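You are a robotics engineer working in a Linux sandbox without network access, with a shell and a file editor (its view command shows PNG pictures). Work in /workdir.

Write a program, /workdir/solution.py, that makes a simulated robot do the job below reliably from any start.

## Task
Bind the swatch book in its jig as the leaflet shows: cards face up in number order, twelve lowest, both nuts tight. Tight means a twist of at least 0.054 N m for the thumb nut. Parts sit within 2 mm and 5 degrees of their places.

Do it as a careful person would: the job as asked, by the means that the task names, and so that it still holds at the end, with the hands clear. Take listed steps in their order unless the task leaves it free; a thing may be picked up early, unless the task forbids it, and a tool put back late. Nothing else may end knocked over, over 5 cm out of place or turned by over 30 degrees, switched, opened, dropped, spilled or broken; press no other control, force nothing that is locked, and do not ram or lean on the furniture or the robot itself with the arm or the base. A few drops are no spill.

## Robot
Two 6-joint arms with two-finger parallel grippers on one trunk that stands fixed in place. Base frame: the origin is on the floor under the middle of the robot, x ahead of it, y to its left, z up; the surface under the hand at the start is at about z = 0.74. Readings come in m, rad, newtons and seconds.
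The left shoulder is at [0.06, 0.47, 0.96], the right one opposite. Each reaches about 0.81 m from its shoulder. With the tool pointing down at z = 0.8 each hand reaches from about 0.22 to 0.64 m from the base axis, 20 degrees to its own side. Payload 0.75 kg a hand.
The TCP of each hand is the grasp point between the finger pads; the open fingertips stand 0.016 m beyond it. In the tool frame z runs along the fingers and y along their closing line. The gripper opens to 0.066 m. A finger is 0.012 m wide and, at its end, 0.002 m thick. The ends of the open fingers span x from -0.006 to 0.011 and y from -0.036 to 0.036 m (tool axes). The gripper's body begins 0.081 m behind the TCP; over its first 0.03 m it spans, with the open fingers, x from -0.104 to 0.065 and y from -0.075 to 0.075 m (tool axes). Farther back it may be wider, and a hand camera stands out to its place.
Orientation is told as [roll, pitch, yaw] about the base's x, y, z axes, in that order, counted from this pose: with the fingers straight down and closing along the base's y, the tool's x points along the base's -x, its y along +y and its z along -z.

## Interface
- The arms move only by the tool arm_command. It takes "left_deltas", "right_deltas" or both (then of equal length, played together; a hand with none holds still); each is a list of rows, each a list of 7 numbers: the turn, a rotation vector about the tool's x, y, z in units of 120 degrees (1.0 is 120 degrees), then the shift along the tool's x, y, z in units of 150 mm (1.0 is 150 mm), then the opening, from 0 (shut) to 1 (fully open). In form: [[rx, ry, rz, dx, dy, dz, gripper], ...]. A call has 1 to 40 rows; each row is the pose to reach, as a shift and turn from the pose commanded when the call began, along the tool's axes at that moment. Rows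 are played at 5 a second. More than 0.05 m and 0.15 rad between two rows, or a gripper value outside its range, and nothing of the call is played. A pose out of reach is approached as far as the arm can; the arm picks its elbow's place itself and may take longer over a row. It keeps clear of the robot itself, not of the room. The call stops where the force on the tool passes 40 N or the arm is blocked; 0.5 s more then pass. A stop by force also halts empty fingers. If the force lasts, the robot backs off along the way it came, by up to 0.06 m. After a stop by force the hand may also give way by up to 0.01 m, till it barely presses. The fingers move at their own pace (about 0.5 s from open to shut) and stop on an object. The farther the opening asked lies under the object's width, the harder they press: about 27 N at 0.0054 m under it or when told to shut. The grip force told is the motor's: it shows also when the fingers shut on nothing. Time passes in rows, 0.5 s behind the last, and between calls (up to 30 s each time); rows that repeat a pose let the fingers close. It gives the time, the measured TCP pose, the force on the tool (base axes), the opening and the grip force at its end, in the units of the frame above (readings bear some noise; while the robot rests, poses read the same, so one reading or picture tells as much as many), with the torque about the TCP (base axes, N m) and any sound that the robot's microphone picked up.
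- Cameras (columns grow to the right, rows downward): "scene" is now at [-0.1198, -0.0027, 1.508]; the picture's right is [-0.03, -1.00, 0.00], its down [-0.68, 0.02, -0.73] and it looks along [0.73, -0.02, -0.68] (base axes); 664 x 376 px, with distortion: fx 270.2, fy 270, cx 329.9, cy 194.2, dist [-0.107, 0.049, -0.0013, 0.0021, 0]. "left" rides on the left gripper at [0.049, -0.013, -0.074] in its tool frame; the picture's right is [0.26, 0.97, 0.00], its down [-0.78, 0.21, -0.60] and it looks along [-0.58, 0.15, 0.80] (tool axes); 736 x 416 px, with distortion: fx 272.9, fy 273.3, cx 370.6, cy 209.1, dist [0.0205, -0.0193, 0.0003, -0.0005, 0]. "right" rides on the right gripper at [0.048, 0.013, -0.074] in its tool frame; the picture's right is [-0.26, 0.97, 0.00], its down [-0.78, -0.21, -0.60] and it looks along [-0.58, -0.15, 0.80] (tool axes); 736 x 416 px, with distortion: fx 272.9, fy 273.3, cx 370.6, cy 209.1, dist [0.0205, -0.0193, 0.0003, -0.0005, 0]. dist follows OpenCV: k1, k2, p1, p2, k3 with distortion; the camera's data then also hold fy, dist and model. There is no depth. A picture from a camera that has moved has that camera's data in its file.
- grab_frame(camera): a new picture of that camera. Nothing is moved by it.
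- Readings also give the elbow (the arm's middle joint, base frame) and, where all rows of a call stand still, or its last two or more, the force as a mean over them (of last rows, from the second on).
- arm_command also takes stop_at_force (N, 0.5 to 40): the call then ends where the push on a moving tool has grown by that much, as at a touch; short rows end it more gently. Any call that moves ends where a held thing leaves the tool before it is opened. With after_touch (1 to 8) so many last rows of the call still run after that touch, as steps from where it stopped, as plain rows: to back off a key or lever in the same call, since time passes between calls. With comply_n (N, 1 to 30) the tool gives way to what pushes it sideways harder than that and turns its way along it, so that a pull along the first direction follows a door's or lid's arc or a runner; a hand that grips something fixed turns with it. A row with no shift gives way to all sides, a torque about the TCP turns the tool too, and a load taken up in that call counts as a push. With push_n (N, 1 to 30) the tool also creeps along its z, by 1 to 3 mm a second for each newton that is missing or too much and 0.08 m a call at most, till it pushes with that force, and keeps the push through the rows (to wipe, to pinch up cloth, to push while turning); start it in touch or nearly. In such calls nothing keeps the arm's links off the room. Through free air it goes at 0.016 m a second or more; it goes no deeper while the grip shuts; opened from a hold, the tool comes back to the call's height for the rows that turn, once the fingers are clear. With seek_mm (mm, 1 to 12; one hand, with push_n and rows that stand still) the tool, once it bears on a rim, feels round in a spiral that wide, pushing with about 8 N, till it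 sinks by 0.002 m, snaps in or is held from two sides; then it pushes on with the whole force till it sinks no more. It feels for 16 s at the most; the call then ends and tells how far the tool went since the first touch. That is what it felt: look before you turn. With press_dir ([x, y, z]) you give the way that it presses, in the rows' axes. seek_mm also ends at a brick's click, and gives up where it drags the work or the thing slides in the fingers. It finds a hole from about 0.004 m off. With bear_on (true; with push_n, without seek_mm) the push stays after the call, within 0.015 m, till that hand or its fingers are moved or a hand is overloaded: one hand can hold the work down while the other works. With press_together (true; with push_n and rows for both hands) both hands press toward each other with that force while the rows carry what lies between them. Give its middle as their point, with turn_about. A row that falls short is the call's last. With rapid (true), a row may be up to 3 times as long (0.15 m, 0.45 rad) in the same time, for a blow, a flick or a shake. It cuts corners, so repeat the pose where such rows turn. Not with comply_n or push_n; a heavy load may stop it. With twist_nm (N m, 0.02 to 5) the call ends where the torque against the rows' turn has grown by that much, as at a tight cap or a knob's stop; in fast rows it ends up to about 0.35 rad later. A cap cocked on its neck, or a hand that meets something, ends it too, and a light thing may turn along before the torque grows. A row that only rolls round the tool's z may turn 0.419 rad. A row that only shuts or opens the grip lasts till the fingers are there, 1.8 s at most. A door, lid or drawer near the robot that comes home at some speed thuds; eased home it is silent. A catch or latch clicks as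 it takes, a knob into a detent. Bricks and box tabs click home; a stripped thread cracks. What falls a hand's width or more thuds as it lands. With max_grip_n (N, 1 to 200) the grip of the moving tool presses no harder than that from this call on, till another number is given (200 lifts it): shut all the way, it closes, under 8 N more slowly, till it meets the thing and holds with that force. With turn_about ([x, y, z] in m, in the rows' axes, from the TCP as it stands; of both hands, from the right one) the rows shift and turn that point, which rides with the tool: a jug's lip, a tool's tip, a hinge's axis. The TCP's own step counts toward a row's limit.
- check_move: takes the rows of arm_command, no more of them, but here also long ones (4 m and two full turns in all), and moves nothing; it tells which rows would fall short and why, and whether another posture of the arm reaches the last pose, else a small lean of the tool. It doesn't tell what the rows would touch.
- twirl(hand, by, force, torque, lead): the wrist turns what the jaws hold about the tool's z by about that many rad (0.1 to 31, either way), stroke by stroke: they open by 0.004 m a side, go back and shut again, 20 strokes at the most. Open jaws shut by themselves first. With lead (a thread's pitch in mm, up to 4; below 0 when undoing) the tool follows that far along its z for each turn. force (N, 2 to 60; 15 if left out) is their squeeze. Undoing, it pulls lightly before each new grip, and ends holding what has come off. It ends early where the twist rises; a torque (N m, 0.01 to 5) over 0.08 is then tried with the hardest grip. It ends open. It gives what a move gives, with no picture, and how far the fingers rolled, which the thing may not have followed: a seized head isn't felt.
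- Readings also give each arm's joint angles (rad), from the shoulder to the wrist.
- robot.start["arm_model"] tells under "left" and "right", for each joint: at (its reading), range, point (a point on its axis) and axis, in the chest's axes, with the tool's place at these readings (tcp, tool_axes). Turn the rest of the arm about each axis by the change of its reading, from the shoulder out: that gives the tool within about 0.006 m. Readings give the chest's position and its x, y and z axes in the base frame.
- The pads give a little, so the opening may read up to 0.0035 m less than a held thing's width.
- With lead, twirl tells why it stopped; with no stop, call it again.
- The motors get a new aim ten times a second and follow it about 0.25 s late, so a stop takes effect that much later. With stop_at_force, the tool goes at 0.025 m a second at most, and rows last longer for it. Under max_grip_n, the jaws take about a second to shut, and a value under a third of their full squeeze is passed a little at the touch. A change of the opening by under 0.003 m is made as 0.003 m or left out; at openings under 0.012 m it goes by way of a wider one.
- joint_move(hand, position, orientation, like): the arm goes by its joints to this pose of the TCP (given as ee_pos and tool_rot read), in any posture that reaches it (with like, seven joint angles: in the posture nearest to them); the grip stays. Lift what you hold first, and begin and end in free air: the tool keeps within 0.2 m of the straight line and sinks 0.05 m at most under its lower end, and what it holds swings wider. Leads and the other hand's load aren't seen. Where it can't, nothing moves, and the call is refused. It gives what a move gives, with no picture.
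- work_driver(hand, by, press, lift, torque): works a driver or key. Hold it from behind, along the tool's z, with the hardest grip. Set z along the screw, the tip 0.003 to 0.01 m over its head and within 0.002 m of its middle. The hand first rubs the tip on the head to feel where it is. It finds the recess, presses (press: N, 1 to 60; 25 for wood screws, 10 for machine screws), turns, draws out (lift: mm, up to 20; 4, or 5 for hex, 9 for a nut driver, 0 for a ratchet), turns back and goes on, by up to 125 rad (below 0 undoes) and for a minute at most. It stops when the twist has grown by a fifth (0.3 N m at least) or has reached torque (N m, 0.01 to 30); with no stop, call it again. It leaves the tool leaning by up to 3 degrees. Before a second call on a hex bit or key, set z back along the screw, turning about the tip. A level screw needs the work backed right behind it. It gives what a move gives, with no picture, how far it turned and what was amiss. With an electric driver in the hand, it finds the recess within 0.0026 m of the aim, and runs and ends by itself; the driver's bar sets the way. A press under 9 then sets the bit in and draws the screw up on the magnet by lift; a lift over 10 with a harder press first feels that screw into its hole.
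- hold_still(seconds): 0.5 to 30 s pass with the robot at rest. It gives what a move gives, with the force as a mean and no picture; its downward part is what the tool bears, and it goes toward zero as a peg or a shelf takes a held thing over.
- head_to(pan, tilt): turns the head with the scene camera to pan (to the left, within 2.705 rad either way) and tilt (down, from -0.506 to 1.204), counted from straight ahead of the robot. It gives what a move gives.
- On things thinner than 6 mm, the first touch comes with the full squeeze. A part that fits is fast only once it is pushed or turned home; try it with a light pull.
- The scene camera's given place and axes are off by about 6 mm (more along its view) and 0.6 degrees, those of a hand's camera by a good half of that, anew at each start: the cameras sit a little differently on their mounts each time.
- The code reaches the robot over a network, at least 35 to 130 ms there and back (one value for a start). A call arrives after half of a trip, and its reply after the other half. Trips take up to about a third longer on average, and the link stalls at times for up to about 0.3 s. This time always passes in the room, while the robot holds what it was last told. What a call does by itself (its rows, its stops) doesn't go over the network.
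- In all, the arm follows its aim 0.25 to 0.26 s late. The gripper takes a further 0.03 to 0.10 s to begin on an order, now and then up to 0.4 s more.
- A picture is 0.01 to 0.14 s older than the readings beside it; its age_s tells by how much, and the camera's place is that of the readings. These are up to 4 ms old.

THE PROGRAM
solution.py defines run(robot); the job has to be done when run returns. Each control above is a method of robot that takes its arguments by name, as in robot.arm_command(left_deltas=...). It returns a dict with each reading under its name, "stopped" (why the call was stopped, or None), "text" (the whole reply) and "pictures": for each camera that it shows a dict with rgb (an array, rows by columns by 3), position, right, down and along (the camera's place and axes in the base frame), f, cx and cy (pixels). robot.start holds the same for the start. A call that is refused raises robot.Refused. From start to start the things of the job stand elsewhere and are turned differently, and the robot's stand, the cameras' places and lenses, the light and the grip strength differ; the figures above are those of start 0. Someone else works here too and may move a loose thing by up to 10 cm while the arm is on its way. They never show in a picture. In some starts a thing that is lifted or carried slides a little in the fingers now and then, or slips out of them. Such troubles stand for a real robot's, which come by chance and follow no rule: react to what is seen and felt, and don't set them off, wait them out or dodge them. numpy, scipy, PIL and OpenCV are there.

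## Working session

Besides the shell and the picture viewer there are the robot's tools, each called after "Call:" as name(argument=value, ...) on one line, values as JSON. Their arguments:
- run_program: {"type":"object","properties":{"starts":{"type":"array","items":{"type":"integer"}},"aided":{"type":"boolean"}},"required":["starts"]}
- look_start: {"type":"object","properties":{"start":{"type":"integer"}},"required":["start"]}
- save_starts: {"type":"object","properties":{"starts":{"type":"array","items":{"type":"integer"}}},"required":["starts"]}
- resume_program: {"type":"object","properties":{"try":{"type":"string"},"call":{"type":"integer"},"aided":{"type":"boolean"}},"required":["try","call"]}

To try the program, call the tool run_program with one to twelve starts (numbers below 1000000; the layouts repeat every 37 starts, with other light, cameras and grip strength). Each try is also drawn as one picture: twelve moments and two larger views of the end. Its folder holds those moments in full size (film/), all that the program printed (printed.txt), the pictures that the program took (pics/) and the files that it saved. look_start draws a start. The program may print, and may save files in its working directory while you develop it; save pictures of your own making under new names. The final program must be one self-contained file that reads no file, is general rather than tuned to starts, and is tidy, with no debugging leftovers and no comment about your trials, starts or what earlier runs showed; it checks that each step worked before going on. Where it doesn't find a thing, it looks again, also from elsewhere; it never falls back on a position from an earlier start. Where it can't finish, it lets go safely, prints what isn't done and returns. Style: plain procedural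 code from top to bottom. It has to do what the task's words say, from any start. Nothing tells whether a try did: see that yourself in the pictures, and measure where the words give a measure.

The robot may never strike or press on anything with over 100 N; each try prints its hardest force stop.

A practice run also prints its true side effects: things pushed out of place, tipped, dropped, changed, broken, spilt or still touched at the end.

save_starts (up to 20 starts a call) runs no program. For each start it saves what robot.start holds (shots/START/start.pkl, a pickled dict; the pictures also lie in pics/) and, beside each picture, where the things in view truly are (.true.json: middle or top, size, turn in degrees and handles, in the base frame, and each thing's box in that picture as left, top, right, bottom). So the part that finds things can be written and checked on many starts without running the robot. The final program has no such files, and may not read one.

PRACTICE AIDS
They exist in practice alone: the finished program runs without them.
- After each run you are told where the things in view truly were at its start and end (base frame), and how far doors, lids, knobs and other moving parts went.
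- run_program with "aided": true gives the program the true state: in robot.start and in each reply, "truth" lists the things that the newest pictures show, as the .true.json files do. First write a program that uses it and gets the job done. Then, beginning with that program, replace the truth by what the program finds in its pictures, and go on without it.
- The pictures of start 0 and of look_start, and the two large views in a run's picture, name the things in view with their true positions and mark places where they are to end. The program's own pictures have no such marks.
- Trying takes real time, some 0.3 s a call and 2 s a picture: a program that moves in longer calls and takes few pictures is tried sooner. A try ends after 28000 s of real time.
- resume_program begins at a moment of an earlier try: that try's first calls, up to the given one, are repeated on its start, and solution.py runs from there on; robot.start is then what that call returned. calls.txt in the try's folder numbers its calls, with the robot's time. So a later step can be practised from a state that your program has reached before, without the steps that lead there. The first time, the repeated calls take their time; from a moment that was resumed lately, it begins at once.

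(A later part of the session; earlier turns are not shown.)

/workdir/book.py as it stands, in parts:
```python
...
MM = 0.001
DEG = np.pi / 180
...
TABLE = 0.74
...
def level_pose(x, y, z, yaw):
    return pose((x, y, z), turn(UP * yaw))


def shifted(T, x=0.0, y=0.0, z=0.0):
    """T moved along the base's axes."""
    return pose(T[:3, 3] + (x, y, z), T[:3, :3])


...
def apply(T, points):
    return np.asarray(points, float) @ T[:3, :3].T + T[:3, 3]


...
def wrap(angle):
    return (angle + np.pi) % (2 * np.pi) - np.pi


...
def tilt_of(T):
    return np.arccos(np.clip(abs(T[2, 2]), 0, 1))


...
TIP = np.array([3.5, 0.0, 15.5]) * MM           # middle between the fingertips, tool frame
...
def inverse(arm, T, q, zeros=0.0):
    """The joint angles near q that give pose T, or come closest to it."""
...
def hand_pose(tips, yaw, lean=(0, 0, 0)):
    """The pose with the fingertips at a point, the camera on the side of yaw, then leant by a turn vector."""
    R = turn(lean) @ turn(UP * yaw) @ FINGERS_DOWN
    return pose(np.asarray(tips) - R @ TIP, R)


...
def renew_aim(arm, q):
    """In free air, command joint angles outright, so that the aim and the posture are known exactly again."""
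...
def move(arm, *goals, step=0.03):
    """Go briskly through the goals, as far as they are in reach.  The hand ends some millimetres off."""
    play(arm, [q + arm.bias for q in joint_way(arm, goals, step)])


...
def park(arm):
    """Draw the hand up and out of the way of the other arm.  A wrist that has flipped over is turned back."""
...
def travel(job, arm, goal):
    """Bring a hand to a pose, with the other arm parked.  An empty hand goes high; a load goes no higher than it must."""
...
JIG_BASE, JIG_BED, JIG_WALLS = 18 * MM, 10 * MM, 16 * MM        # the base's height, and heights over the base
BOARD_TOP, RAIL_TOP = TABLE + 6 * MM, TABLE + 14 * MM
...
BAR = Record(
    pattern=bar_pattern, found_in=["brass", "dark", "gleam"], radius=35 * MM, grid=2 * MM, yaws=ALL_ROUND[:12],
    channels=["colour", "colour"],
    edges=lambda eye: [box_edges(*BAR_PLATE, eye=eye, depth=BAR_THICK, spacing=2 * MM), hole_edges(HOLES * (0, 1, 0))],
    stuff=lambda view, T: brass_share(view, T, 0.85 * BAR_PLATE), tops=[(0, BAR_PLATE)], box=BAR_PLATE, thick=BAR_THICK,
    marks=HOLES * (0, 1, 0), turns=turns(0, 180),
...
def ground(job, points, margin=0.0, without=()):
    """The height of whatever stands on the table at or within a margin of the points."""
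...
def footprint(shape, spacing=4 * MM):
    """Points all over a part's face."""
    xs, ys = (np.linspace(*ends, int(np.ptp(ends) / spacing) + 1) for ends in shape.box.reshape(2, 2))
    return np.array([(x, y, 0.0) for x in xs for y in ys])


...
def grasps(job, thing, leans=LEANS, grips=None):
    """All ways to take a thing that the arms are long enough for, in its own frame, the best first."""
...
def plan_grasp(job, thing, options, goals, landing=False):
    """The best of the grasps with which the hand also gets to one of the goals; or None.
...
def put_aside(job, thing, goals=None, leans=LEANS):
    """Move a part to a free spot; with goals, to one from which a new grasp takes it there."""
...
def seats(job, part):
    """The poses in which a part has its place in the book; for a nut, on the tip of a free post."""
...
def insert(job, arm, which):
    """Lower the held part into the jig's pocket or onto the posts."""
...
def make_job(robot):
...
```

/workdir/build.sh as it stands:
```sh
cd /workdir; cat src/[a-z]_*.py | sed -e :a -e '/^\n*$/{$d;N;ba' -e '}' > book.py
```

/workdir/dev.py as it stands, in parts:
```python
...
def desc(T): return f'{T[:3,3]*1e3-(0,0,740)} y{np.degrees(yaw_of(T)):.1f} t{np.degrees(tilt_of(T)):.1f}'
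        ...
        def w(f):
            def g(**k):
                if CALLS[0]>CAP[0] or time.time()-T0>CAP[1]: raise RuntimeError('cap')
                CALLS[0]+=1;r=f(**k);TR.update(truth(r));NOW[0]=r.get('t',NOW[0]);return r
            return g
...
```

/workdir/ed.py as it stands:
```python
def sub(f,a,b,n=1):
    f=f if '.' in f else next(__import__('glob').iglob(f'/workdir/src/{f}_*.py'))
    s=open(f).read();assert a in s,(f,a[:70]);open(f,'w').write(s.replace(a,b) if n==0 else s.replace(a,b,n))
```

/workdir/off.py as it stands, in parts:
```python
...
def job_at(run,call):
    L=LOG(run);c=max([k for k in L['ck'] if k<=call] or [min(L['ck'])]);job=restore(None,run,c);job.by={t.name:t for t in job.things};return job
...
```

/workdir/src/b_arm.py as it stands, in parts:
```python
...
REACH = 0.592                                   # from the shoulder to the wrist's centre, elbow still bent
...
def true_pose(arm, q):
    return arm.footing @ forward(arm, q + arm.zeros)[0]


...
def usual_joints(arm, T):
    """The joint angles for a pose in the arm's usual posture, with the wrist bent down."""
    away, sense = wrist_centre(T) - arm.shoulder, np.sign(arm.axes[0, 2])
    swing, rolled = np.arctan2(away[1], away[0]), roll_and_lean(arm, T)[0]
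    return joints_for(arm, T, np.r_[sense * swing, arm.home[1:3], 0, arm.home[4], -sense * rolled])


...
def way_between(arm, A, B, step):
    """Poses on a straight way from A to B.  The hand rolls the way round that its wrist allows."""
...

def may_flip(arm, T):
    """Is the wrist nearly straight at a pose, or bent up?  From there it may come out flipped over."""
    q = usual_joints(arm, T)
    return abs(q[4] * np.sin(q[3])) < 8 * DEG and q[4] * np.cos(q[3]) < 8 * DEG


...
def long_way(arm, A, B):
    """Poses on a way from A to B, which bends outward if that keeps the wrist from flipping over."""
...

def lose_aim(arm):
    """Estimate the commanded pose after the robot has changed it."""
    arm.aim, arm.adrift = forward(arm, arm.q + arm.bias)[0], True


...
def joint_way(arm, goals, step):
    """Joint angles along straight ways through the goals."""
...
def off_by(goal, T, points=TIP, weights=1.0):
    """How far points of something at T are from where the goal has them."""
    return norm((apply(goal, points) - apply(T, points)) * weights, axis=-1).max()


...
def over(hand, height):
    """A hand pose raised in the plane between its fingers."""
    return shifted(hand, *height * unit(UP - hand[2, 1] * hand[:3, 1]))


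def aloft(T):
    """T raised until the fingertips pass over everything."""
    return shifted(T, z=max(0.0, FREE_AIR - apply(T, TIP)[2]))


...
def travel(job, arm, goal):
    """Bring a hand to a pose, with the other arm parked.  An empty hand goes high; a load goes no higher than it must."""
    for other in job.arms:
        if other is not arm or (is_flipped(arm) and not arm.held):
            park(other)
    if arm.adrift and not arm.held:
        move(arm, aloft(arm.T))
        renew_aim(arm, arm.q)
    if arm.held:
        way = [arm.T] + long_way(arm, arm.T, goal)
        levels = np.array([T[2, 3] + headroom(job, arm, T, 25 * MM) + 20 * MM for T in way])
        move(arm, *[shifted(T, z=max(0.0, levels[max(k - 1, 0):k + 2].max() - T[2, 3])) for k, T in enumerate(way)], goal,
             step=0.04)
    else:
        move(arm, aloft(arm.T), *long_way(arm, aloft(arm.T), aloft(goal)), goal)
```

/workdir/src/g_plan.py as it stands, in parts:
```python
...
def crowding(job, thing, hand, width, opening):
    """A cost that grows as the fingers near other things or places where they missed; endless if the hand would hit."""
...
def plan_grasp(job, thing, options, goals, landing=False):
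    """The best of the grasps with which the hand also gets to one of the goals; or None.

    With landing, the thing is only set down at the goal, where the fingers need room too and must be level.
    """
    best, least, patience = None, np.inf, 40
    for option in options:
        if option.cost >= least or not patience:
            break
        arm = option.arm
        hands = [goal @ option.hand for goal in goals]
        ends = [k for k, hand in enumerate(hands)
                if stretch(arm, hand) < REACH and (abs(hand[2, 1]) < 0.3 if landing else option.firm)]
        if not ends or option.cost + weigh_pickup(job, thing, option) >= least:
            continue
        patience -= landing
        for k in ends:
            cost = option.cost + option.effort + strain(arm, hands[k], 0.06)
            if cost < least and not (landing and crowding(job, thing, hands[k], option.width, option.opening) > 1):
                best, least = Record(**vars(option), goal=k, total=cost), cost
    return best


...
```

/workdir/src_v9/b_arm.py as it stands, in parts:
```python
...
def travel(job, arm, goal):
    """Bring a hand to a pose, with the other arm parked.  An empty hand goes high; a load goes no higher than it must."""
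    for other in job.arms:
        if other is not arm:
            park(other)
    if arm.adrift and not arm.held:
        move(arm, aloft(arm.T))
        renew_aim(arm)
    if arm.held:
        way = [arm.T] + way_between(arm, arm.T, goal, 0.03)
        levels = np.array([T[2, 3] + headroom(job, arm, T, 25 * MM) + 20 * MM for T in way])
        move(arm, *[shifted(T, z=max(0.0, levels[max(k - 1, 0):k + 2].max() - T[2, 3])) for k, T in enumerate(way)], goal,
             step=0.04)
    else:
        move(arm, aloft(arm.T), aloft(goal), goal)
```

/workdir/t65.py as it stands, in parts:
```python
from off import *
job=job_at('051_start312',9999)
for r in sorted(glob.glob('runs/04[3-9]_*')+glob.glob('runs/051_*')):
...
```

```bash
cd /workdir; cat > e41.py <<'EOF'
from ed import sub
sub('g', '''            or abs(q[5]) > 168 * DEG:
        return np.inf
    return max(0.0, farthest - REACH + 0.025) / 0.012 + max(0.0, 30 * DEG - q[4]) / (10 * DEG) + (rolled / np.pi) ** 2 \\
        + 5.0 * failures''', '''            or abs(q[3]) > 120 * DEG or abs(q[5]) > 168 * DEG:
        return np.inf
    return max(0.0, farthest - REACH + 0.025) / 0.012 + max(0.0, 30 * DEG - q[4], abs(q[3]) - 90 * DEG) / (10 * DEG) \\
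        + (rolled / np.pi) ** 2 + 5.0 * failures''')
EOF
python e41.py; sh build.sh; awk 'length>124' src/*.py
cat > t66.py <<'EOF'
from off import *
import collections
run='051_start312';job=job_at(run,9999);bar=job.bar
job.jig.T=level_pose(.438,.011,TABLE+JIG_BASE,92*DEG)
for p in job.parts[:-3]: p.T=seats(job,p)[0];p.placed=True
for n in job.nuts: n.T=level_pose(.3,.3,BOARD_TOP+.01,0)
bar.placed=False;bar.shape=BAR
rng=np.random.default_rng(1);C=collections.Counter()
def carry(arm,A,B):
    arm.T=A;arm.q=usual_joints(arm,A);way=long_way(arm,A,B);w=np.array(joint_way(arm,way,.04))
    return len(way)>len(way_between(arm,A,B,.03))+1, off_by(B,true_pose(arm,w[-1]))>2*MM or w[:,4].min()<3*DEG or np.abs(w[:,3]).max()>150*DEG
book.pick=lambda job,t,g:setattr(job,'g',g);book.set_down=lambda job,arm,spot:setattr(job,'spot',spot)
for k in range(120):
    bar.T=level_pose(rng.uniform(.3,.58),rng.uniform(-.47,-.15),TABLE+bar.shape.thick,rng.uniform(-3,3));bar.T[2,3]=ground(job,apply(bar.T,footprint(BAR)),0,[bar]).max()+BAR.thick
    goals=seats(job,bar);g=plan_grasp(job,bar,grasps(job,bar),goals)
    if g: kind='direct';B=shifted(goals[g.goal]@g.hand,z=.03)
    else:
        try: put_aside(job,bar,goals);g=job.g;kind='aside';B=shifted(job.spot@g.hand,z=.025)
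        except Exception as e: C['none '+type(e).__name__]+=1;continue
    A=shifted(bar.T@g.hand,z=.02);b,bad=carry(g.arm,A,B);C[kind,'bent'*b,'BAD'*int(bad)]+=1
    if bad: print(desc(bar.T),round(tilt_of(A)/DEG),np.degrees(usual_joints(g.arm,A)).round(),np.degrees(usual_joints(g.arm,B)).round())
print(C)
EOF
timeout 550 python t66.py
```

```text
[ 426.98 -427.11   10.  ] y-33.3 t0.0 40 [ -13.   24.  132.   76.   40. -144.] [ 66.  59.  42. -43.  67.  74.]
[ 532.76 -449.93    4.  ] y111.9 t0.0 35 [  -4.   28.  120.   89.   16. -116.] [ 66.  60.  39. -37.  70.  70.]
[ 553.4  -464.62    4.  ] y-67.5 t0.0 40 [  -6.   32.  116.   98.   20. -127.] [ 66.  59.  42. -43.  67.  74.]
[ 306.69 -449.02    4.  ] y159.7 t0.0 40 [-28.  21. 147.  65.  45.  15.] [  67.   59.   43.  -43.   67. -105.]
Counter({('direct', '', ''): 104, ('aside', '', ''): 9, ('direct', '', 'BAD'): 4, ('direct', 'bent', ''): 3})
```

```bash
cd /workdir; sed -i 's/    if bad: print(desc(bar.T).*/    if bad: w=np.degrees(joint_way(g.arm,long_way(g.arm,A,B),.04));print(desc(bar.T),"\\n",w[:,3].round(),"\\n",w[:,4].round(),"\\n",w[:,5].round(),[int(may_flip(g.arm,T)) for T in way_between(g.arm,A,B,.03)])/' t66.py; timeout 550 python t66.py
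```

```text
[ 426.98 -427.11   10.  ] y-33.3 t0.0 
 [ 83.  90.  97. 104. 111. 121. 165. 106. 117. 122. 125. 128. 131. 133. 134. 136. 137.] 
 [ 35.  30.  25.  20.  15.   9.   4.  -3.  -9. -15. -21. -27. -33. -40. -47. -54. -64.] 
 [-141. -139. -137. -135. -133. -135. -171. -105. -110. -109. -108. -107. -106. -105. -104. -104. -106.] [0, 0, 0, 0, 0, 1, 1, 1, 0, 0, 0, 0, 0, 0, 0, 0, 0]
[ 532.76 -449.93    4.  ] y111.9 t0.0 
 [ 96. 103. 115. 166.  83. 105. 113. 118. 122. 126. 129. 132. 134. 136. 138. 140. 142. 143.] 
 [ 13.  10.   6.   3.   1.  -5.  -9. -13. -18. -22. -26. -31. -36. -41. -46. -52. -58. -67.] 
 [-118. -120. -127. -172.  -83. -101. -104. -105. -105. -105. -105. -105. -105. -105. -106. -106. -108. -110.] [0, 0, 1, 1, 1, 0, 0, 0, 0, 0, 0, 0, 0, 0, 0, 0, 0, 0]
[ 553.4  -464.62    4.  ] y-67.5 t0.0 
 [107. 118. 132. 152. 174. 174. 174. 174. 174. 106. 112. 117. 121. 125. 128. 131. 133. 135. 137.] 
 [ 18.  15.  12.  10.   8.   7.   5.   3.   2. -17. -21. -26. -30. -35. -39. -44. -50. -56. -64.] 
 [-132. -138. -147. -162. -174. -174. -174. -174. -174.  -89.  -92.  -94.  -96.  -97.  -98. -100. -101. -103. -106.] [0, 0, 1, 1, 1, 1, 0, 0, 0, 0, 0, 0, 0, 0, 0, 0, 0, 0, 0]
[ 306.69 -449.02    4.  ] y159.7 t0.0 
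 [ 68.  71.  74.  77.  80.  84.  87.  90.  93.  96.  98. 101. 104. 107. 109. 112. 115. 117. 120. 123. 126. 130. 135. 143. 155. 174. 174. 174.  97. 106. 111. 114. 117. 119. 121. 123. 124. 125. 126.
 127. 128. 129. 130. 130. 131. 132. 132. 133. 133. 134. 134. 135. 135. 135. 136. 136. 136. 137.] 
 [ 44.  43.  42.  41.  39.  38.  37.  36.  34.  33.  31.  30.  28.  26.  25.  23.  21.  19.  17.  15.  13.  11.  10.   8.   6.   5.   4.   2.  -3.  -5.  -7.  -9. -10. -12. -14. -16. -18. -20. -22.
 -24. -25. -27. -29. -31. -33. -35. -37. -39. -41. -43. -45. -47. -50. -52. -54. -57. -60. -63.] 
 [   9.    4.   -1.   -7.  -12.  -17.  -22.  -27.  -32.  -37.  -42.  -47.  -52.  -57.  -62.  -67.  -72.  -77.  -83.  -89.  -95. -103. -111. -122. -138. -168. -174. -174.  -96. -108. -118. -125. -133.
 -139. -146. -152. -158. -164. -169. -174. -174. -174. -174. -174. -174. -174. -174. -174. -174. -174. -174. -174. -174. -174. -174. -174. -174. -174.] [0, 0, 0, 0, 0, 0, 0, 0, 0, 0, 0, 0, 0, 0, 0, 0, 0, 0, 0, 0, 0, 1, 1, 1, 1, 1, 1, 1, 1, 0, 0, 0, 0, 0, 0, 0, 0, 0, 0, 0, 0, 0, 0, 0, 0, 0, 0, 0, 0, 0, 0, 0, 0, 0, 0, 0, 0, 0]
Counter({('direct', '', ''): 104, ('aside', '', ''): 9, ('direct', '', 'BAD'): 4, ('direct', 'bent', ''): 3})
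```

```bash
cd /workdir; cat > e42.py <<'EOF'
from ed import sub
import re
s=open('src/b_arm.py').read()
a=s.index('def may_flip(');b=s.index('def lose_aim(')
s=s[:a]+'''def may_flip(arm, A, B):
    """Would the wrist stretch straight, or bend up, on the way from A to B?  It may then come out flipped over."""
    q = np.array([usual_joints(arm, T) for T in way_between(arm, A, B, 0.03)]).T
    return np.any((np.abs(q[4] * np.sin(q[3])) < 8 * DEG) & (q[4] * np.cos(q[3]) < 8 * DEG))


def is_flipped(arm):
    return arm.q[4] < 3 * DEG or abs(arm.q[3]) > 140 * DEG


'''+s[b:]
open('src/b_arm.py','w').write(s)
sub('b','long_way(arm, arm.T, goal)','way_between(arm, arm.T, goal, 0.03)')
sub('b','*long_way(arm, aloft(arm.T), aloft(goal)), goal)','aloft(goal), goal)')
sub('g','''            if cost < least and not (landing and crowding(job, thing, hands[k], option.width, option.opening) > 1):
''','''            if cost < least and not (landing and crowding(job, thing, hands[k], option.width, option.opening) > 1) \\
                    and not may_flip(arm, thing.T @ option.hand, hands[k]):
''')
EOF
python e42.py; sh build.sh; awk 'length>124' src/*.py
python - <<'EOF'
s=open('/workdir/t66.py').read()
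s=s.replace("way=long_way(arm,A,B)","way=way_between(arm,A,B,.03)").replace("long_way(g.arm,A,B)","[B]").replace(",[int(may_flip(g.arm,T)) for T in way_between(g.arm,A,B,.03)]","")
open('/workdir/t66.py','w').write(s)
EOF
time timeout 550 python t66.py; diff src_v9/b_arm.py src/b_arm.py; diff src_v9/g_plan.py src/g_plan.py
```

```text
Counter({('direct', '', ''): 108, ('aside', '', ''): 12})
82a83,89
> def usual_joints(arm, T):
>     """The joint angles for a pose in the arm's usual posture, with the wrist bent down."""
>     away, sense = wrist_centre(T) - arm.shoulder, np.sign(arm.axes[0, 2])
>     swing, rolled = np.arctan2(away[1], away[0]), roll_and_lean(arm, T)[0]
>     return joints_for(arm, T, np.r_[sense * swing, arm.home[1:3], 0, arm.home[4], -sense * rolled])
> 
> 
141a149,158
> def may_flip(arm, A, B):
>     """Would the wrist stretch straight, or bend up, on the way from A to B?  It may then come out flipped over."""
>     q = np.array([usual_joints(arm, T) for T in way_between(arm, A, B, 0.03)]).T
>     return np.any((np.abs(q[4] * np.sin(q[3])) < 8 * DEG) & (q[4] * np.cos(q[3]) < 8 * DEG))
> 
> 
> def is_flipped(arm):
>     return arm.q[4] < 3 * DEG or abs(arm.q[3]) > 140 * DEG
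> 
> 
147,149c164,167
< def renew_aim(arm):
<     """In free air, command the aim outright, so that it is known exactly again."""
<     angles = Rotation.from_matrix(arm.aim[:3, :3] @ np.diag([-1.0, 1.0, -1.0])).as_euler("xyz")
---
> def renew_aim(arm, q):
>     """In free air, command joint angles outright, so that the aim and the posture are known exactly again."""
>     aim = forward(arm, q + arm.bias)[0]
>     angles = Rotation.from_matrix(aim[:3, :3] @ np.diag([-1.0, 1.0, -1.0])).as_euler("xyz")
151,153c169,171
<         take_reading(arm, arm.robot.joint_move(hand=arm.side, position=arm.aim[:3, 3].tolist(), orientation=angles.tolist(),
<                                                like=np.insert(arm.q, 2, 0.0).tolist()))
<         arm.adrift = False
---
>         take_reading(arm, arm.robot.joint_move(hand=arm.side, position=aim[:3, 3].tolist(), orientation=angles.tolist(),
>                                                like=np.insert(q, 2, 0.0).tolist()))
>         arm.aim, arm.adrift = aim, False
283c301
<     """Draw the hand up and out of the way of the other arm."""
---
>     """Draw the hand up and out of the way of the other arm.  A wrist that has flipped over is turned back."""
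285c303
<     if norm(rest[:3, 3] - arm.T[:3, 3]) > 0.03:
---
>     if not is_flipped(arm) and norm(rest[:3, 3] - arm.T[:3, 3]) > 0.03:
286a305,307
>     if is_flipped(arm):
>         move(arm, shifted(arm.T, z=max(0.0, rest[2, 3] - arm.T[2, 3])))
>         renew_aim(arm, usual_joints(arm, rest))
292c313
<         if other is not arm:
---
>         if other is not arm or (is_flipped(arm) and not arm.held):
296c317
<         renew_aim(arm)
---
>         renew_aim(arm, arm.q)
72,73c72
<     away, sense = wrist_centre(hand) - arm.shoulder, np.sign(arm.axes[0, 2])
<     q = joints_for(arm, hand, np.r_[sense * np.arctan2(away[1], away[0]), arm.home[1:3], 0, arm.home[4], -sense * rolled])
---
>     q = usual_joints(arm, hand)
75c74
<             or abs(q[5]) > 168 * DEG:
---
>             or abs(q[3]) > 120 * DEG or abs(q[5]) > 168 * DEG:
77,78c76,77
<     return max(0.0, farthest - REACH + 0.025) / 0.012 + max(0.0, 30 * DEG - q[4]) / (10 * DEG) + (rolled / np.pi) ** 2 \
<         + 5.0 * failures
---
>     return max(0.0, farthest - REACH + 0.025) / 0.012 + max(0.0, 30 * DEG - q[4], abs(q[3]) - 90 * DEG) / (10 * DEG) \
>         + (rolled / np.pi) ** 2 + 5.0 * failures
138c137,138
<             if cost < least and not (landing and crowding(job, thing, hands[k], option.width, option.opening) > 1):
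---
>             if cost < least and not (landing and crowding(job, thing, hands[k], option.width, option.opening) > 1) \
>                     and not may_flip(arm, thing.T @ option.hand, hands[k]):
real	1m44.472s
user	1m43.640s
sys	0m0.972s
```

```bash
cd /workdir; cat > main_wrist.py <<'EOF'
import sys
sys.path.insert(0,'/workdir')
from book import *
def run(robot):
    job=make_job(robot)
    for arm in job.arms:
        s=np.sign(arm.shoulder[1]);p=lambda t:print(arm.side,t,np.degrees(arm.q).round(),apply(arm.T,TIP).round(3),arm.adrift)
        park(arm);p('parked')
        # go out to a steep pose near by, then sideways through the straight wrist
        A=hand_pose((.53,s*.44,.87),np.pi,(0,-47*DEG,s*0));B=hand_pose((.44,-s*.04,.87),np.pi,(0,-43*DEG,0))
        travel(job,arm,A);p('A');print(may_flip(arm,A,B))
        move(arm,B);p('B')
        goal=hand_pose((.38,s*.28,.86),2.0,(.2,0,0))
        travel(job,arm,goal);p('goal');print(off_by(goal,arm.T))
        q=usual_joints(arm,arm.T);q[3]=wrap(q[3]+np.pi);q[4]*=-1;q[5]=wrap(q[5]+np.pi)
        move(arm,shifted(arm.T,z=.08));renew_aim(arm,inverse(arm,arm.T,q));p('flipped on purpose')
        travel(job,arm,goal);p('goal');print(off_by(goal,arm.T))
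        park(arm)
EOF
cp main_wrist.py solution.py; (timeout 500 python t60.py 170 171 172 173 174 183 184 175 176 2>&1 | tail -12)
```

```text
{693: '', 881: '', 886: '', 1069: '', 1074: '', 1091: ''}
167fit_in_h 168fit_in_h 169view_of 170view_of 171fit_in_h 172fit_in_h 173fit_in_h 174fit_in_h 175sight_nu 176sight_nu 177sight_nu 178sight_nu 179sight_nu 180sight_nu 181sight_nu 182sight_nu 183view_of 184view_of 185view_of 186view_of 187fit_in_h 188fit_in_h 189view_of 190view_of 191fit_in_h 192fit_in_h 193fit_in_h 194fit_in_h 195sight_nu 196sight_nu 197sight_nu 198sight_nu 199sight_nu 200sight_nu 201sight_nu 202sight_nu 203view_of 204view_of 205view_of 206view_of 207view_of 208view_of
[163, 164, 165, 166, 169, 170]
ok [87] [] [389.99 113.82  83.38] y2.3 t0.0
```

Call:
run_program(starts=[312], aided=true)

```text
start 312: the program ran to its end; ended at 68 s after 24 calls; force stops 0; side effects: none; picture: runs/053_start312/film.png
truly, at the start (base frame, m): binding jig middle [0.535, 0.01, 0.757], turned -90.0 degrees; back cover middle [0.713, -0.391, 0.77], turned -90.0 degrees; lemon yellow swatch card middle [0.55, 0.233, 0.755], turned -91.0 degrees; ochre swatch card middle [0.486, -0.202, 0.755], turned -91.0 degrees; orange swatch card middle [0.388, 0.385, 0.755], turned -91.0 degrees; scarlet swatch card middle [0.632, 0.232, 0.755], turned -91.0 degrees; rose swatch card middle [0.564, -0.354, 0.755], turned -92.0 degrees; violet swatch card middle [0.47, 0.384, 0.755], turned -91.0 degrees; ultramarine swatch card middle [0.482, -0.352, 0.755], turned -92.0 degrees; turquoise swatch card middle [0.552, 0.383, 0.755], turned -91.0 degrees; sap green swatch card middle [0.386, 0.235, 0.755], turned -91.0 degrees; burnt sienna swatch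 card middle [0.568, -0.204, 0.755], turned -91.0 degrees; slate grey swatch card middle [0.634, 0.382, 0.755], turned -91.0 degrees; lamp black swatch card middle [0.468, 0.234, 0.755], turned -91.0 degrees; front cover middle [0.65, -0.206, 0.755], turned -92.0 degrees; spine bar middle [0.533, -0.441, 0.745], turned -75.0 degrees
truly, at the end (base frame, m): binding jig middle [0.535, 0.01, 0.757], turned -90.0 degrees; back cover middle [0.713, -0.391, 0.77], turned -90.0 degrees; lemon yellow swatch card middle [0.55, 0.233, 0.755], turned -91.0 degrees; ochre swatch card middle [0.486, -0.202, 0.755], turned -91.0 degrees; orange swatch card middle [0.388, 0.385, 0.755], turned -91.0 degrees; scarlet swatch card middle [0.632, 0.232, 0.755], turned -91.0 degrees; rose swatch card middle [0.564, -0.354, 0.755], turned -92.0 degrees; violet swatch card middle [0.47, 0.384, 0.755], turned -91.0 degrees; ultramarine swatch card middle [0.482, -0.352, 0.755], turned -92.0 degrees; turquoise swatch card middle [0.552, 0.383, 0.755], turned -91.0 degrees; sap green swatch card middle [0.386, 0.235, 0.755], turned -91.0 degrees; burnt sienna swatch card middle [0.568, -0.204, 0.755], turned -91.0 degrees; slate grey swatch card middle [0.634, 0.382, 0.755], turned -91.0 degrees; lamp black swatch card middle [0.468, 0.234, 0.755], turned -91.0 degrees; front cover middle [0.65, -0.206, 0.755], turned -92.0 degrees; spine bar middle [0.533, -0.441, 0.745], turned -75.0 degrees
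left parked [  0. -19. 128.   1.  71.  -0.] [0.3   0.467 0.951] False
left A [  5.   7. 128. -49.   4.  53.] [0.509 0.439 0.878] True
True
left B [ 65.  51.  53. -44.  63.  81.] [ 0.444 -0.036  0.866] True
left goal [ 36.  18. 106. -10.  65. -24.] [0.375 0.282 0.85 ] False
0.011234279401304382
left flipped on purpose [ 37.  12. 102. 171. -78. 154.] [0.362 0.289 0.914] False
left goal [ 36.  17. 107. -10.  64. -24.] [0.375 0.286 0.855] False
0.008903818687152494
right parked [  1. -19. 127.   1.  71.   1.] [ 0.301 -0.464  0.952] False
right A [  5.   7. 128. -36.   3.  41.] [ 0.507 -0.44   0.877] True
True
right B [ 65.  52.  53. -45.  63.  81.] [0.442 0.039 0.861] True
right goal [ 24.  11. 117.  14.  50.  81.] [ 0.375 -0.28   0.851] False
0.010113788058974378
right flipped on purpose [  25.    3.  113. -169.  -63.  -95.] [ 0.36  -0.285  0.912] False
right goal [ 24.  10. 117.  13.  50.  81.] [ 0.376 -0.285  0.856] False
0.007634458584421055
```

```bash
cd /workdir; python -m pyflakes book.py 2>&1 | head; python -c "import ast;ast.parse(open('book.py').read())"; cp book.py solution.py; cp book.py final_v4.py; cp -r src src_v10; grep -n "import\|open(" solution.py | head -12
```

```text
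python3.13: No module named pyflakes
6:import contextlib
7:import itertools
8:from types import SimpleNamespace
10:import cv2
11:import numpy as np
12:from scipy.linalg import block_diag
13:from scipy.optimize import least_squares, linear_sum_assignment
14:from scipy.spatial.transform import Rotation
```

Call:
run_program(starts=[318,319,320,321,322,323])

```text
start 318: the program ran to its end; ended at 2036 s after 1366 calls; force stops 0; side effects: none; picture: runs/054_start318/film.png
truly, at the start (base frame, m): binding jig middle [0.435, -0.09, 0.757], turned -90.0 degrees; back cover middle [0.565, -0.374, 0.777], turned -177.0 degrees; lemon yellow swatch card middle [0.456, 0.115, 0.755], turned -88.0 degrees; ochre swatch card middle [0.354, -0.281, 0.755], turned -88.0 degrees; orange swatch card middle [0.286, 0.258, 0.755], turned -88.0 degrees; scarlet swatch card middle [0.538, 0.118, 0.755], turned -88.0 degrees; rose swatch card middle [0.443, -0.428, 0.755], turned -86.0 degrees; violet swatch card middle [0.368, 0.261, 0.755], turned -88.0 degrees; ultramarine swatch card middle [0.359, -0.431, 0.755], turned -88.0 degrees; turquoise swatch card middle [0.449, 0.265, 0.755], turned -88.0 degrees; sap green swatch card middle [0.292, 0.108, 0.755], turned -88.0 degrees; burnt sienna swatch card middle [0.436, -0.279, 0.755], turned -88.0 degrees; slate grey swatch card middle [0.531, 0.268, 0.755], turned -88.0 degrees; lamp black swatch card middle [0.374, 0.112, 0.755], turned -88.0 degrees; front cover middle [0.518, -0.276, 0.755], turned -88.0 degrees; spine bar middle [0.386, -0.455, 0.759], turned 63.0 degrees
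truly, at the end (base frame, m): binding jig middle [0.439, -0.091, 0.757], turned -91.0 degrees; back cover middle [0.439, -0.091, 0.795], turned -91.0 degrees; lemon yellow swatch card middle [0.438, -0.091, 0.804], turned -91.0 degrees; ochre swatch card middle [0.437, -0.091, 0.801], turned -92.0 degrees; orange swatch card middle [0.437, -0.091, 0.798], turned -92.0 degrees; scarlet swatch card middle [0.44, -0.092, 0.795], turned -90.0 degrees; rose swatch card middle [0.441, -0.092, 0.793], turned -90.0 degrees; violet swatch card middle [0.44, -0.092, 0.79], turned -90.0 degrees; ultramarine swatch card middle [0.439, -0.092, 0.787], turned -90.0 degrees; turquoise swatch card middle [0.44, -0.092, 0.784], turned -90.0 degrees; sap green swatch card middle [0.439, -0.092, 0.781], turned -90.0 degrees; burnt sienna swatch card middle [0.44, -0.092, 0.778], turned -90.0 degrees; slate grey swatch card middle [0.439, -0.092, 0.775], turned -91.0 degrees; lamp black swatch card middle [0.439, -0.091, 0.772], turned -91.0 degrees; front cover middle [0.438, -0.091, 0.807], turned -92.0 degrees; spine bar middle [0.44, -0.037, 0.811], turned 89.0 degrees
the right arm falls short; trying again
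the right arm falls short; trying again
the right arm falls short; trying again
the right arm falls short; trying again
the right arm falls short; trying again
the right arm falls short; trying again
The swatch book is bound.

start 319: the program ran to its end; ended at 1793 s after 1200 calls; force stops 0; side effects: none; picture: runs/054_start319/film.png
truly, at the start (base frame, m): binding jig middle [0.485, -0.04, 0.757], turned -90.0 degrees; back cover middle [0.592, -0.457, 0.777], turned 161.0 degrees; lemon yellow swatch card middle [0.528, 0.142, 0.755], turned -90.0 degrees; ochre swatch card middle [0.405, -0.244, 0.755], turned -89.0 degrees; orange swatch card middle [0.365, 0.292, 0.755], turned -90.0 degrees; scarlet swatch card middle [0.61, 0.141, 0.755], turned -90.0 degrees; rose swatch card middle [0.49, -0.392, 0.755], turned -89.0 degrees; violet swatch card middle [0.447, 0.292, 0.755], turned -90.0 degrees; ultramarine swatch card middle [0.408, -0.394, 0.755], turned -89.0 degrees; turquoise swatch card middle [0.529, 0.292, 0.755], turned -90.0 degrees; sap green swatch card middle [0.364, 0.142, 0.755], turned -90.0 degrees; burnt sienna swatch card middle [0.487, -0.242, 0.755], turned -89.0 degrees; slate grey swatch card middle [0.611, 0.291, 0.755], turned -90.0 degrees; lamp black swatch card middle [0.446, 0.142, 0.755], turned -90.0 degrees; front cover middle [0.569, -0.24, 0.755], turned -89.0 degrees; spine bar middle [0.325, -0.046, 0.742], turned -105.0 degrees
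truly, at the end (base frame, m): binding jig middle [0.488, -0.027, 0.757], turned -89.0 degrees; back cover middle [0.488, -0.026, 0.795], turned -89.0 degrees; lemon yellow swatch card middle [0.487, -0.026, 0.804], turned -90.0 degrees; ochre swatch card middle [0.488, -0.027, 0.801], turned -89.0 degrees; orange swatch card middle [0.488, -0.027, 0.798], turned -89.0 degrees; scarlet swatch card middle [0.488, -0.027, 0.795], turned -89.0 degrees; rose swatch card middle [0.488, -0.027, 0.793], turned -89.0 degrees; violet swatch card middle [0.488, -0.027, 0.79], turned -89.0 degrees; ultramarine swatch card middle [0.488, -0.027, 0.787], turned -89.0 degrees; turquoise swatch card middle [0.487, -0.027, 0.784], turned -89.0 degrees; sap green swatch card middle [0.488, -0.027, 0.781], turned -89.0 degrees; burnt sienna swatch card middle [0.488, -0.027, 0.778], turned -89.0 degrees; slate grey swatch card middle [0.488, -0.027, 0.775], turned -89.0 degrees; lamp black swatch card middle [0.488, -0.027, 0.772], turned -89.0 degrees; front cover middle [0.487, -0.026, 0.807], turned -90.0 degrees; spine bar middle [0.486, 0.027, 0.811], turned 91.0 degrees
the hand does not show the back cover as it should; trying again
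stopped in row 4 (left hand): the held thing left the tool; trying again
the fingers have missed the card 3; trying again
The swatch book is bound.

start 320: the program ran to its end; ended at 1483 s after 1083 calls; force stops 0; side effects: none; picture: runs/054_start320/film.png
truly, at the start (base frame, m): binding jig middle [0.435, 0.01, 0.757], turned -90.0 degrees; back cover middle [0.575, -0.342, 0.777], turned 38.0 degrees; lemon yellow swatch card middle [0.456, 0.198, 0.755], turned -91.0 degrees; ochre swatch card middle [0.383, -0.183, 0.755], turned -92.0 degrees; orange swatch card middle [0.294, 0.351, 0.755], turned -91.0 degrees; scarlet swatch card middle [0.538, 0.197, 0.755], turned -91.0 degrees; rose swatch card middle [0.458, -0.336, 0.755], turned -92.0 degrees; violet swatch card middle [0.376, 0.35, 0.755], turned -91.0 degrees; ultramarine swatch card middle [0.376, -0.333, 0.755], turned -92.0 degrees; turquoise swatch card middle [0.458, 0.348, 0.755], turned -91.0 degrees; sap green swatch card middle [0.292, 0.201, 0.755], turned -91.0 degrees; burnt sienna swatch card middle [0.465, -0.186, 0.755], turned -92.0 degrees; slate grey swatch card middle [0.54, 0.347, 0.755], turned -91.0 degrees; lamp black swatch card middle [0.374, 0.2, 0.755], turned -91.0 degrees; front cover middle [0.547, -0.19, 0.755], turned -92.0 degrees; spine bar middle [0.572, -0.094, 0.745], turned 167.0 degrees
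truly, at the end (base frame, m): binding jig middle [0.429, 0.019, 0.757], turned -93.0 degrees; back cover middle [0.429, 0.019, 0.795], turned -93.0 degrees; lemon yellow swatch card middle [0.427, 0.019, 0.804], turned -95.0 degrees; ochre swatch card middle [0.427, 0.019, 0.801], turned -95.0 degrees; orange swatch card middle [0.427, 0.019, 0.798], turned -95.0 degrees; scarlet swatch card middle [0.427, 0.019, 0.795], turned -95.0 degrees; ultramarine swatch card middle [0.429, 0.019, 0.787], turned -93.0 degrees; sap green swatch card middle [0.429, 0.019, 0.781], turned -93.0 degrees; burnt sienna swatch card middle [0.429, 0.019, 0.778], turned -93.0 degrees; slate grey swatch card middle [0.428, 0.02, 0.775], turned -93.0 degrees; front cover middle [0.427, 0.019, 0.807], turned -95.0 degrees; spine bar middle [0.432, 0.073, 0.811], turned 86.0 degrees; thumb nut middle [0.45, 0.072, 0.819], turned 62.0 degrees; thumb nut middle [0.414, 0.074, 0.819], turned -31.0 degrees; card rest middle [0.416, 0.274, 0.747], turned -91.0 degrees; cover rest middle [0.421, -0.259, 0.747], turned -92.0 degrees
The swatch book is bound.

start 321: the program ran to its end; ended at 1675 s after 1163 calls; force stops 0; side effects: none; picture: runs/054_start321/film.png
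truly, at the start (base frame, m): binding jig middle [0.535, 0.01, 0.757], turned -90.0 degrees; back cover middle [0.677, -0.339, 0.781], turned -110.0 degrees; lemon yellow swatch card middle [0.549, 0.201, 0.755], turned -94.0 degrees; ochre swatch card middle [0.495, -0.19, 0.755], turned -89.0 degrees; orange swatch card middle [0.395, 0.362, 0.755], turned -94.0 degrees; scarlet swatch card middle [0.631, 0.195, 0.755], turned -94.0 degrees; rose swatch card middle [0.579, -0.339, 0.755], turned -89.0 degrees; violet swatch card middle [0.477, 0.356, 0.755], turned -94.0 degrees; ultramarine swatch card middle [0.497, -0.34, 0.755], turned -89.0 degrees; turquoise swatch card middle [0.559, 0.351, 0.755], turned -94.0 degrees; sap green swatch card middle [0.385, 0.212, 0.755], turned -94.0 degrees; burnt sienna swatch card middle [0.577, -0.189, 0.755], turned -89.0 degrees; slate grey swatch card middle [0.641, 0.345, 0.755], turned -94.0 degrees; lamp black swatch card middle [0.467, 0.207, 0.755], turned -94.0 degrees; front cover middle [0.659, -0.188, 0.755], turned -89.0 degrees; spine bar middle [0.499, -0.191, 0.759], turned -154.0 degrees
truly, at the end (base frame, m): binding jig middle [0.533, 0.024, 0.757], turned -89.0 degrees; back cover middle [0.533, 0.024, 0.795], turned -89.0 degrees; lemon yellow swatch card middle [0.532, 0.024, 0.804], turned -91.0 degrees; ochre swatch card middle [0.532, 0.024, 0.801], turned -91.0 degrees; orange swatch card middle [0.532, 0.024, 0.798], turned -91.0 degrees; scarlet swatch card middle [0.533, 0.024, 0.795], turned -90.0 degrees; rose swatch card middle [0.532, 0.024, 0.793], turned -90.0 degrees; violet swatch card middle [0.533, 0.025, 0.79], turned -90.0 degrees; ultramarine swatch card middle [0.532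, 0.024, 0.787], turned -91.0 degrees; turquoise swatch card middle [0.533, 0.024, 0.784], turned -90.0 degrees; sap green swatch card middle [0.532, 0.024, 0.781], turned -90.0 degrees; burnt sienna swatch card middle [0.532, 0.024, 0.778], turned -90.0 degrees; slate grey swatch card middle [0.533, 0.024, 0.775], turned -90.0 degrees; lamp black swatch card middle [0.533, 0.024, 0.772], turned -89.0 degrees; front cover middle [0.532, 0.024, 0.807], turned -90.0 degrees; spine bar middle [0.532, 0.077, 0.811], turned -89.0 degrees
The swatch book is bound.

start 322: the program ran to its end; ended at 1838 s after 1196 calls; force stops 0; side effects: none; picture: runs/054_start322/film.png
truly, at the start (base frame, m): binding jig middle [0.485, 0.01, 0.757], turned -90.0 degrees; back cover middle [0.307, -0.341, 0.773], turned -91.0 degrees; lemon yellow swatch card middle [0.514, 0.219, 0.755], turned -91.0 degrees; ochre swatch card middle [0.433, -0.193, 0.755], turned -94.0 degrees; orange swatch card middle [0.352, 0.37, 0.755], turned -91.0 degrees; scarlet swatch card middle [0.596, 0.218, 0.755], turned -91.0 degrees; rose swatch card middle [0.504, -0.349, 0.755], turned -94.0 degrees; violet swatch card middle [0.434, 0.369, 0.755], turned -91.0 degrees; ultramarine swatch card middle [0.423, -0.343, 0.755], turned -94.0 degrees; turquoise swatch card middle [0.516, 0.369, 0.755], turned -91.0 degrees; sap green swatch card middle [0.35, 0.22, 0.755], turned -91.0 degrees; burnt sienna swatch card middle [0.515, -0.199, 0.755], turned -94.0 degrees; slate grey swatch card middle [0.598, 0.368, 0.755], turned -91.0 degrees; lamp black swatch card middle [0.432, 0.219, 0.755], turned -91.0 degrees; front cover middle [0.597, -0.205, 0.755], turned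 -95.0 degrees; spine bar middle [0.572, -0.193, 0.759], turned -150.0 degrees
truly, at the end (base frame, m): binding jig middle [0.486, 0.01, 0.757], turned -90.0 degrees; back cover middle [0.486, 0.01, 0.795], turned -90.0 degrees; lemon yellow swatch card middle [0.487, 0.01, 0.804], turned -89.0 degrees; ochre swatch card middle [0.487, 0.01, 0.801], turned -89.0 degrees; orange swatch card middle [0.486, 0.01, 0.798], turned -89.0 degrees; scarlet swatch card middle [0.487, 0.01, 0.795], turned -89.0 degrees; rose swatch card middle [0.486, 0.01, 0.793], turned -89.0 degrees; violet swatch card middle [0.486, 0.01, 0.79], turned -90.0 degrees; ultramarine swatch card middle [0.485, 0.01, 0.787], turned -90.0 degrees; turquoise swatch card middle [0.487, 0.01, 0.784], turned -88.0 degrees; sap green swatch card middle [0.487, 0.01, 0.781], turned -88.0 degrees; burnt sienna swatch card middle [0.485, 0.01, 0.778], turned -90.0 degrees; slate grey swatch card middle [0.486, 0.01, 0.775], turned -90.0 degrees; lamp black swatch card middle [0.486, 0.01, 0.772], turned -90.0 degrees; front cover middle [0.486, 0.01, 0.807], turned -89.0 degrees; spine bar middle [0.485, 0.064, 0.811], turned 91.0 degrees
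stopped in row 4 (right hand): the held thing left the tool; trying again
the fingers have missed the spine bar; trying again
The swatch book is bound.

start 323: the program ran to its end; ended at 1710 s after 1155 calls; force stops 0; side effects: none; picture: runs/054_start323/film.png
truly, at the start (base frame, m): binding jig middle [0.435, 0.06, 0.757], turned -90.0 degrees; back cover middle [0.56, -0.378, 0.77], turned 173.0 degrees; lemon yellow swatch card middle [0.474, 0.285, 0.755], turned -87.0 degrees; ochre swatch card middle [0.395, -0.127, 0.755], turned -92.0 degrees; orange swatch card middle [0.302, 0.426, 0.755], turned -87.0 degrees; scarlet swatch card middle [0.556, 0.29, 0.755], turned -87.0 degrees; rose swatch card middle [0.47, -0.28, 0.755], turned -92.0 degrees; violet swatch card middle [0.384, 0.43, 0.755], turned -87.0 degrees; ultramarine swatch card middle [0.388, -0.276, 0.755], turned -92.0 degrees; turquoise swatch card middle [0.466, 0.435, 0.755], turned -87.0 degrees; sap green swatch card middle [0.311, 0.276, 0.755], turned -87.0 degrees; burnt sienna swatch card middle [0.477, -0.13, 0.755], turned -92.0 degrees; slate grey swatch card middle [0.548, 0.439, 0.755], turned -87.0 degrees; lamp black swatch card middle [0.393, 0.28, 0.755], turned -87.0 degrees; front cover middle [0.559, -0.134, 0.755], turned -92.0 degrees; spine bar middle [0.281, 0.1, 0.742], turned -161.0 degrees
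truly, at the end (base frame, m): binding jig middle [0.437, 0.066, 0.757], turned -90.0 degrees; back cover middle [0.437, 0.066, 0.795], turned -90.0 degrees; lemon yellow swatch card middle [0.438, 0.066, 0.804], turned -89.0 degrees; ochre swatch card middle [0.438, 0.066, 0.801], turned -89.0 degrees; orange swatch card middle [0.436, 0.066, 0.798], turned -90.0 degrees; scarlet swatch card middle [0.436, 0.066, 0.795], turned -90.0 degrees; rose swatch card middle [0.436, 0.066, 0.793], turned -90.0 degrees; ultramarine swatch card middle [0.436, 0.066, 0.787], turned -90.0 degrees; sap green swatch card middle [0.438, 0.066, 0.781], turned -89.0 degrees; burnt sienna swatch card middle [0.437, 0.066, 0.778], turned -90.0 degrees; slate grey swatch card middle [0.437, 0.066, 0.775], turned -90.0 degrees; lamp black swatch card middle [0.437, 0.066, 0.772], turned -90.0 degrees; front cover middle [0.438, 0.066, 0.807], turned -89.0 degrees; spine bar middle [0.436, 0.119, 0.811], turned -89.0 degrees; thumb nut middle [0.419, 0.119, 0.819], turned -121.0 degrees; thumb nut middle [0.455, 0.12, 0.819], turned -63.0 degrees
stopped in row 4 (left hand): the held thing left the tool; trying again
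The swatch book is bound.
```

```bash
cd /workdir; ls runs/054_start320 runs/054_start320/film; ls runs/054_start320/pics | grep -v "png$" | sed 's/^[0-9]*//' | sort | uniq -c; cat mont.py
```

```text
runs/054_start320:
calls.txt
film
film.png
pics
printed.txt
solution.py

runs/054_start320/film:
00_0s.png
01_56s.png
02_105s.png
03_171s.png
04_244s.png
05_379s.png
06_521s.png
07_750s.png
08_880s.png
09_1082s.png
10_1265s.png
11_1483s.png
    104 _left.json
     88 _right.json
      1 _scene.json
import sys,numpy as np,cv2
from PIL import Image
# mont.py out cols scale files...
out,cols,sc=sys.argv[1],int(sys.argv[2]),float(sys.argv[3])
ims=[]
for f in sys.argv[4:]:
    im=np.array(Image.open(f).convert('RGB'))
    if ('left' in f or 'right' in f) and 'film' not in f and 'dbg' not in f: im=im[::-1,::-1]
    im=cv2.resize(im,None,fx=sc,fy=sc,interpolation=cv2.INTER_CUBIC if sc>1 else cv2.INTER_AREA)
    cv2.putText(im,f.split('/')[-1][:-4],(4,14),0,0.5,(255,0,255),1)
    ims.append(im)
H=max(i.shape[0] for i in ims);W=max(i.shape[1] for i in ims)
rows=(len(ims)+cols-1)//cols
M=np.zeros((rows*H,cols*W,3),np.uint8)
for k,i in enumerate(ims): M[k//cols*H:k//cols*H+i.shape[0],k%cols*W:k%cols*W+i.shape[1]]=i
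Image.fromarray(M).save(out)
```

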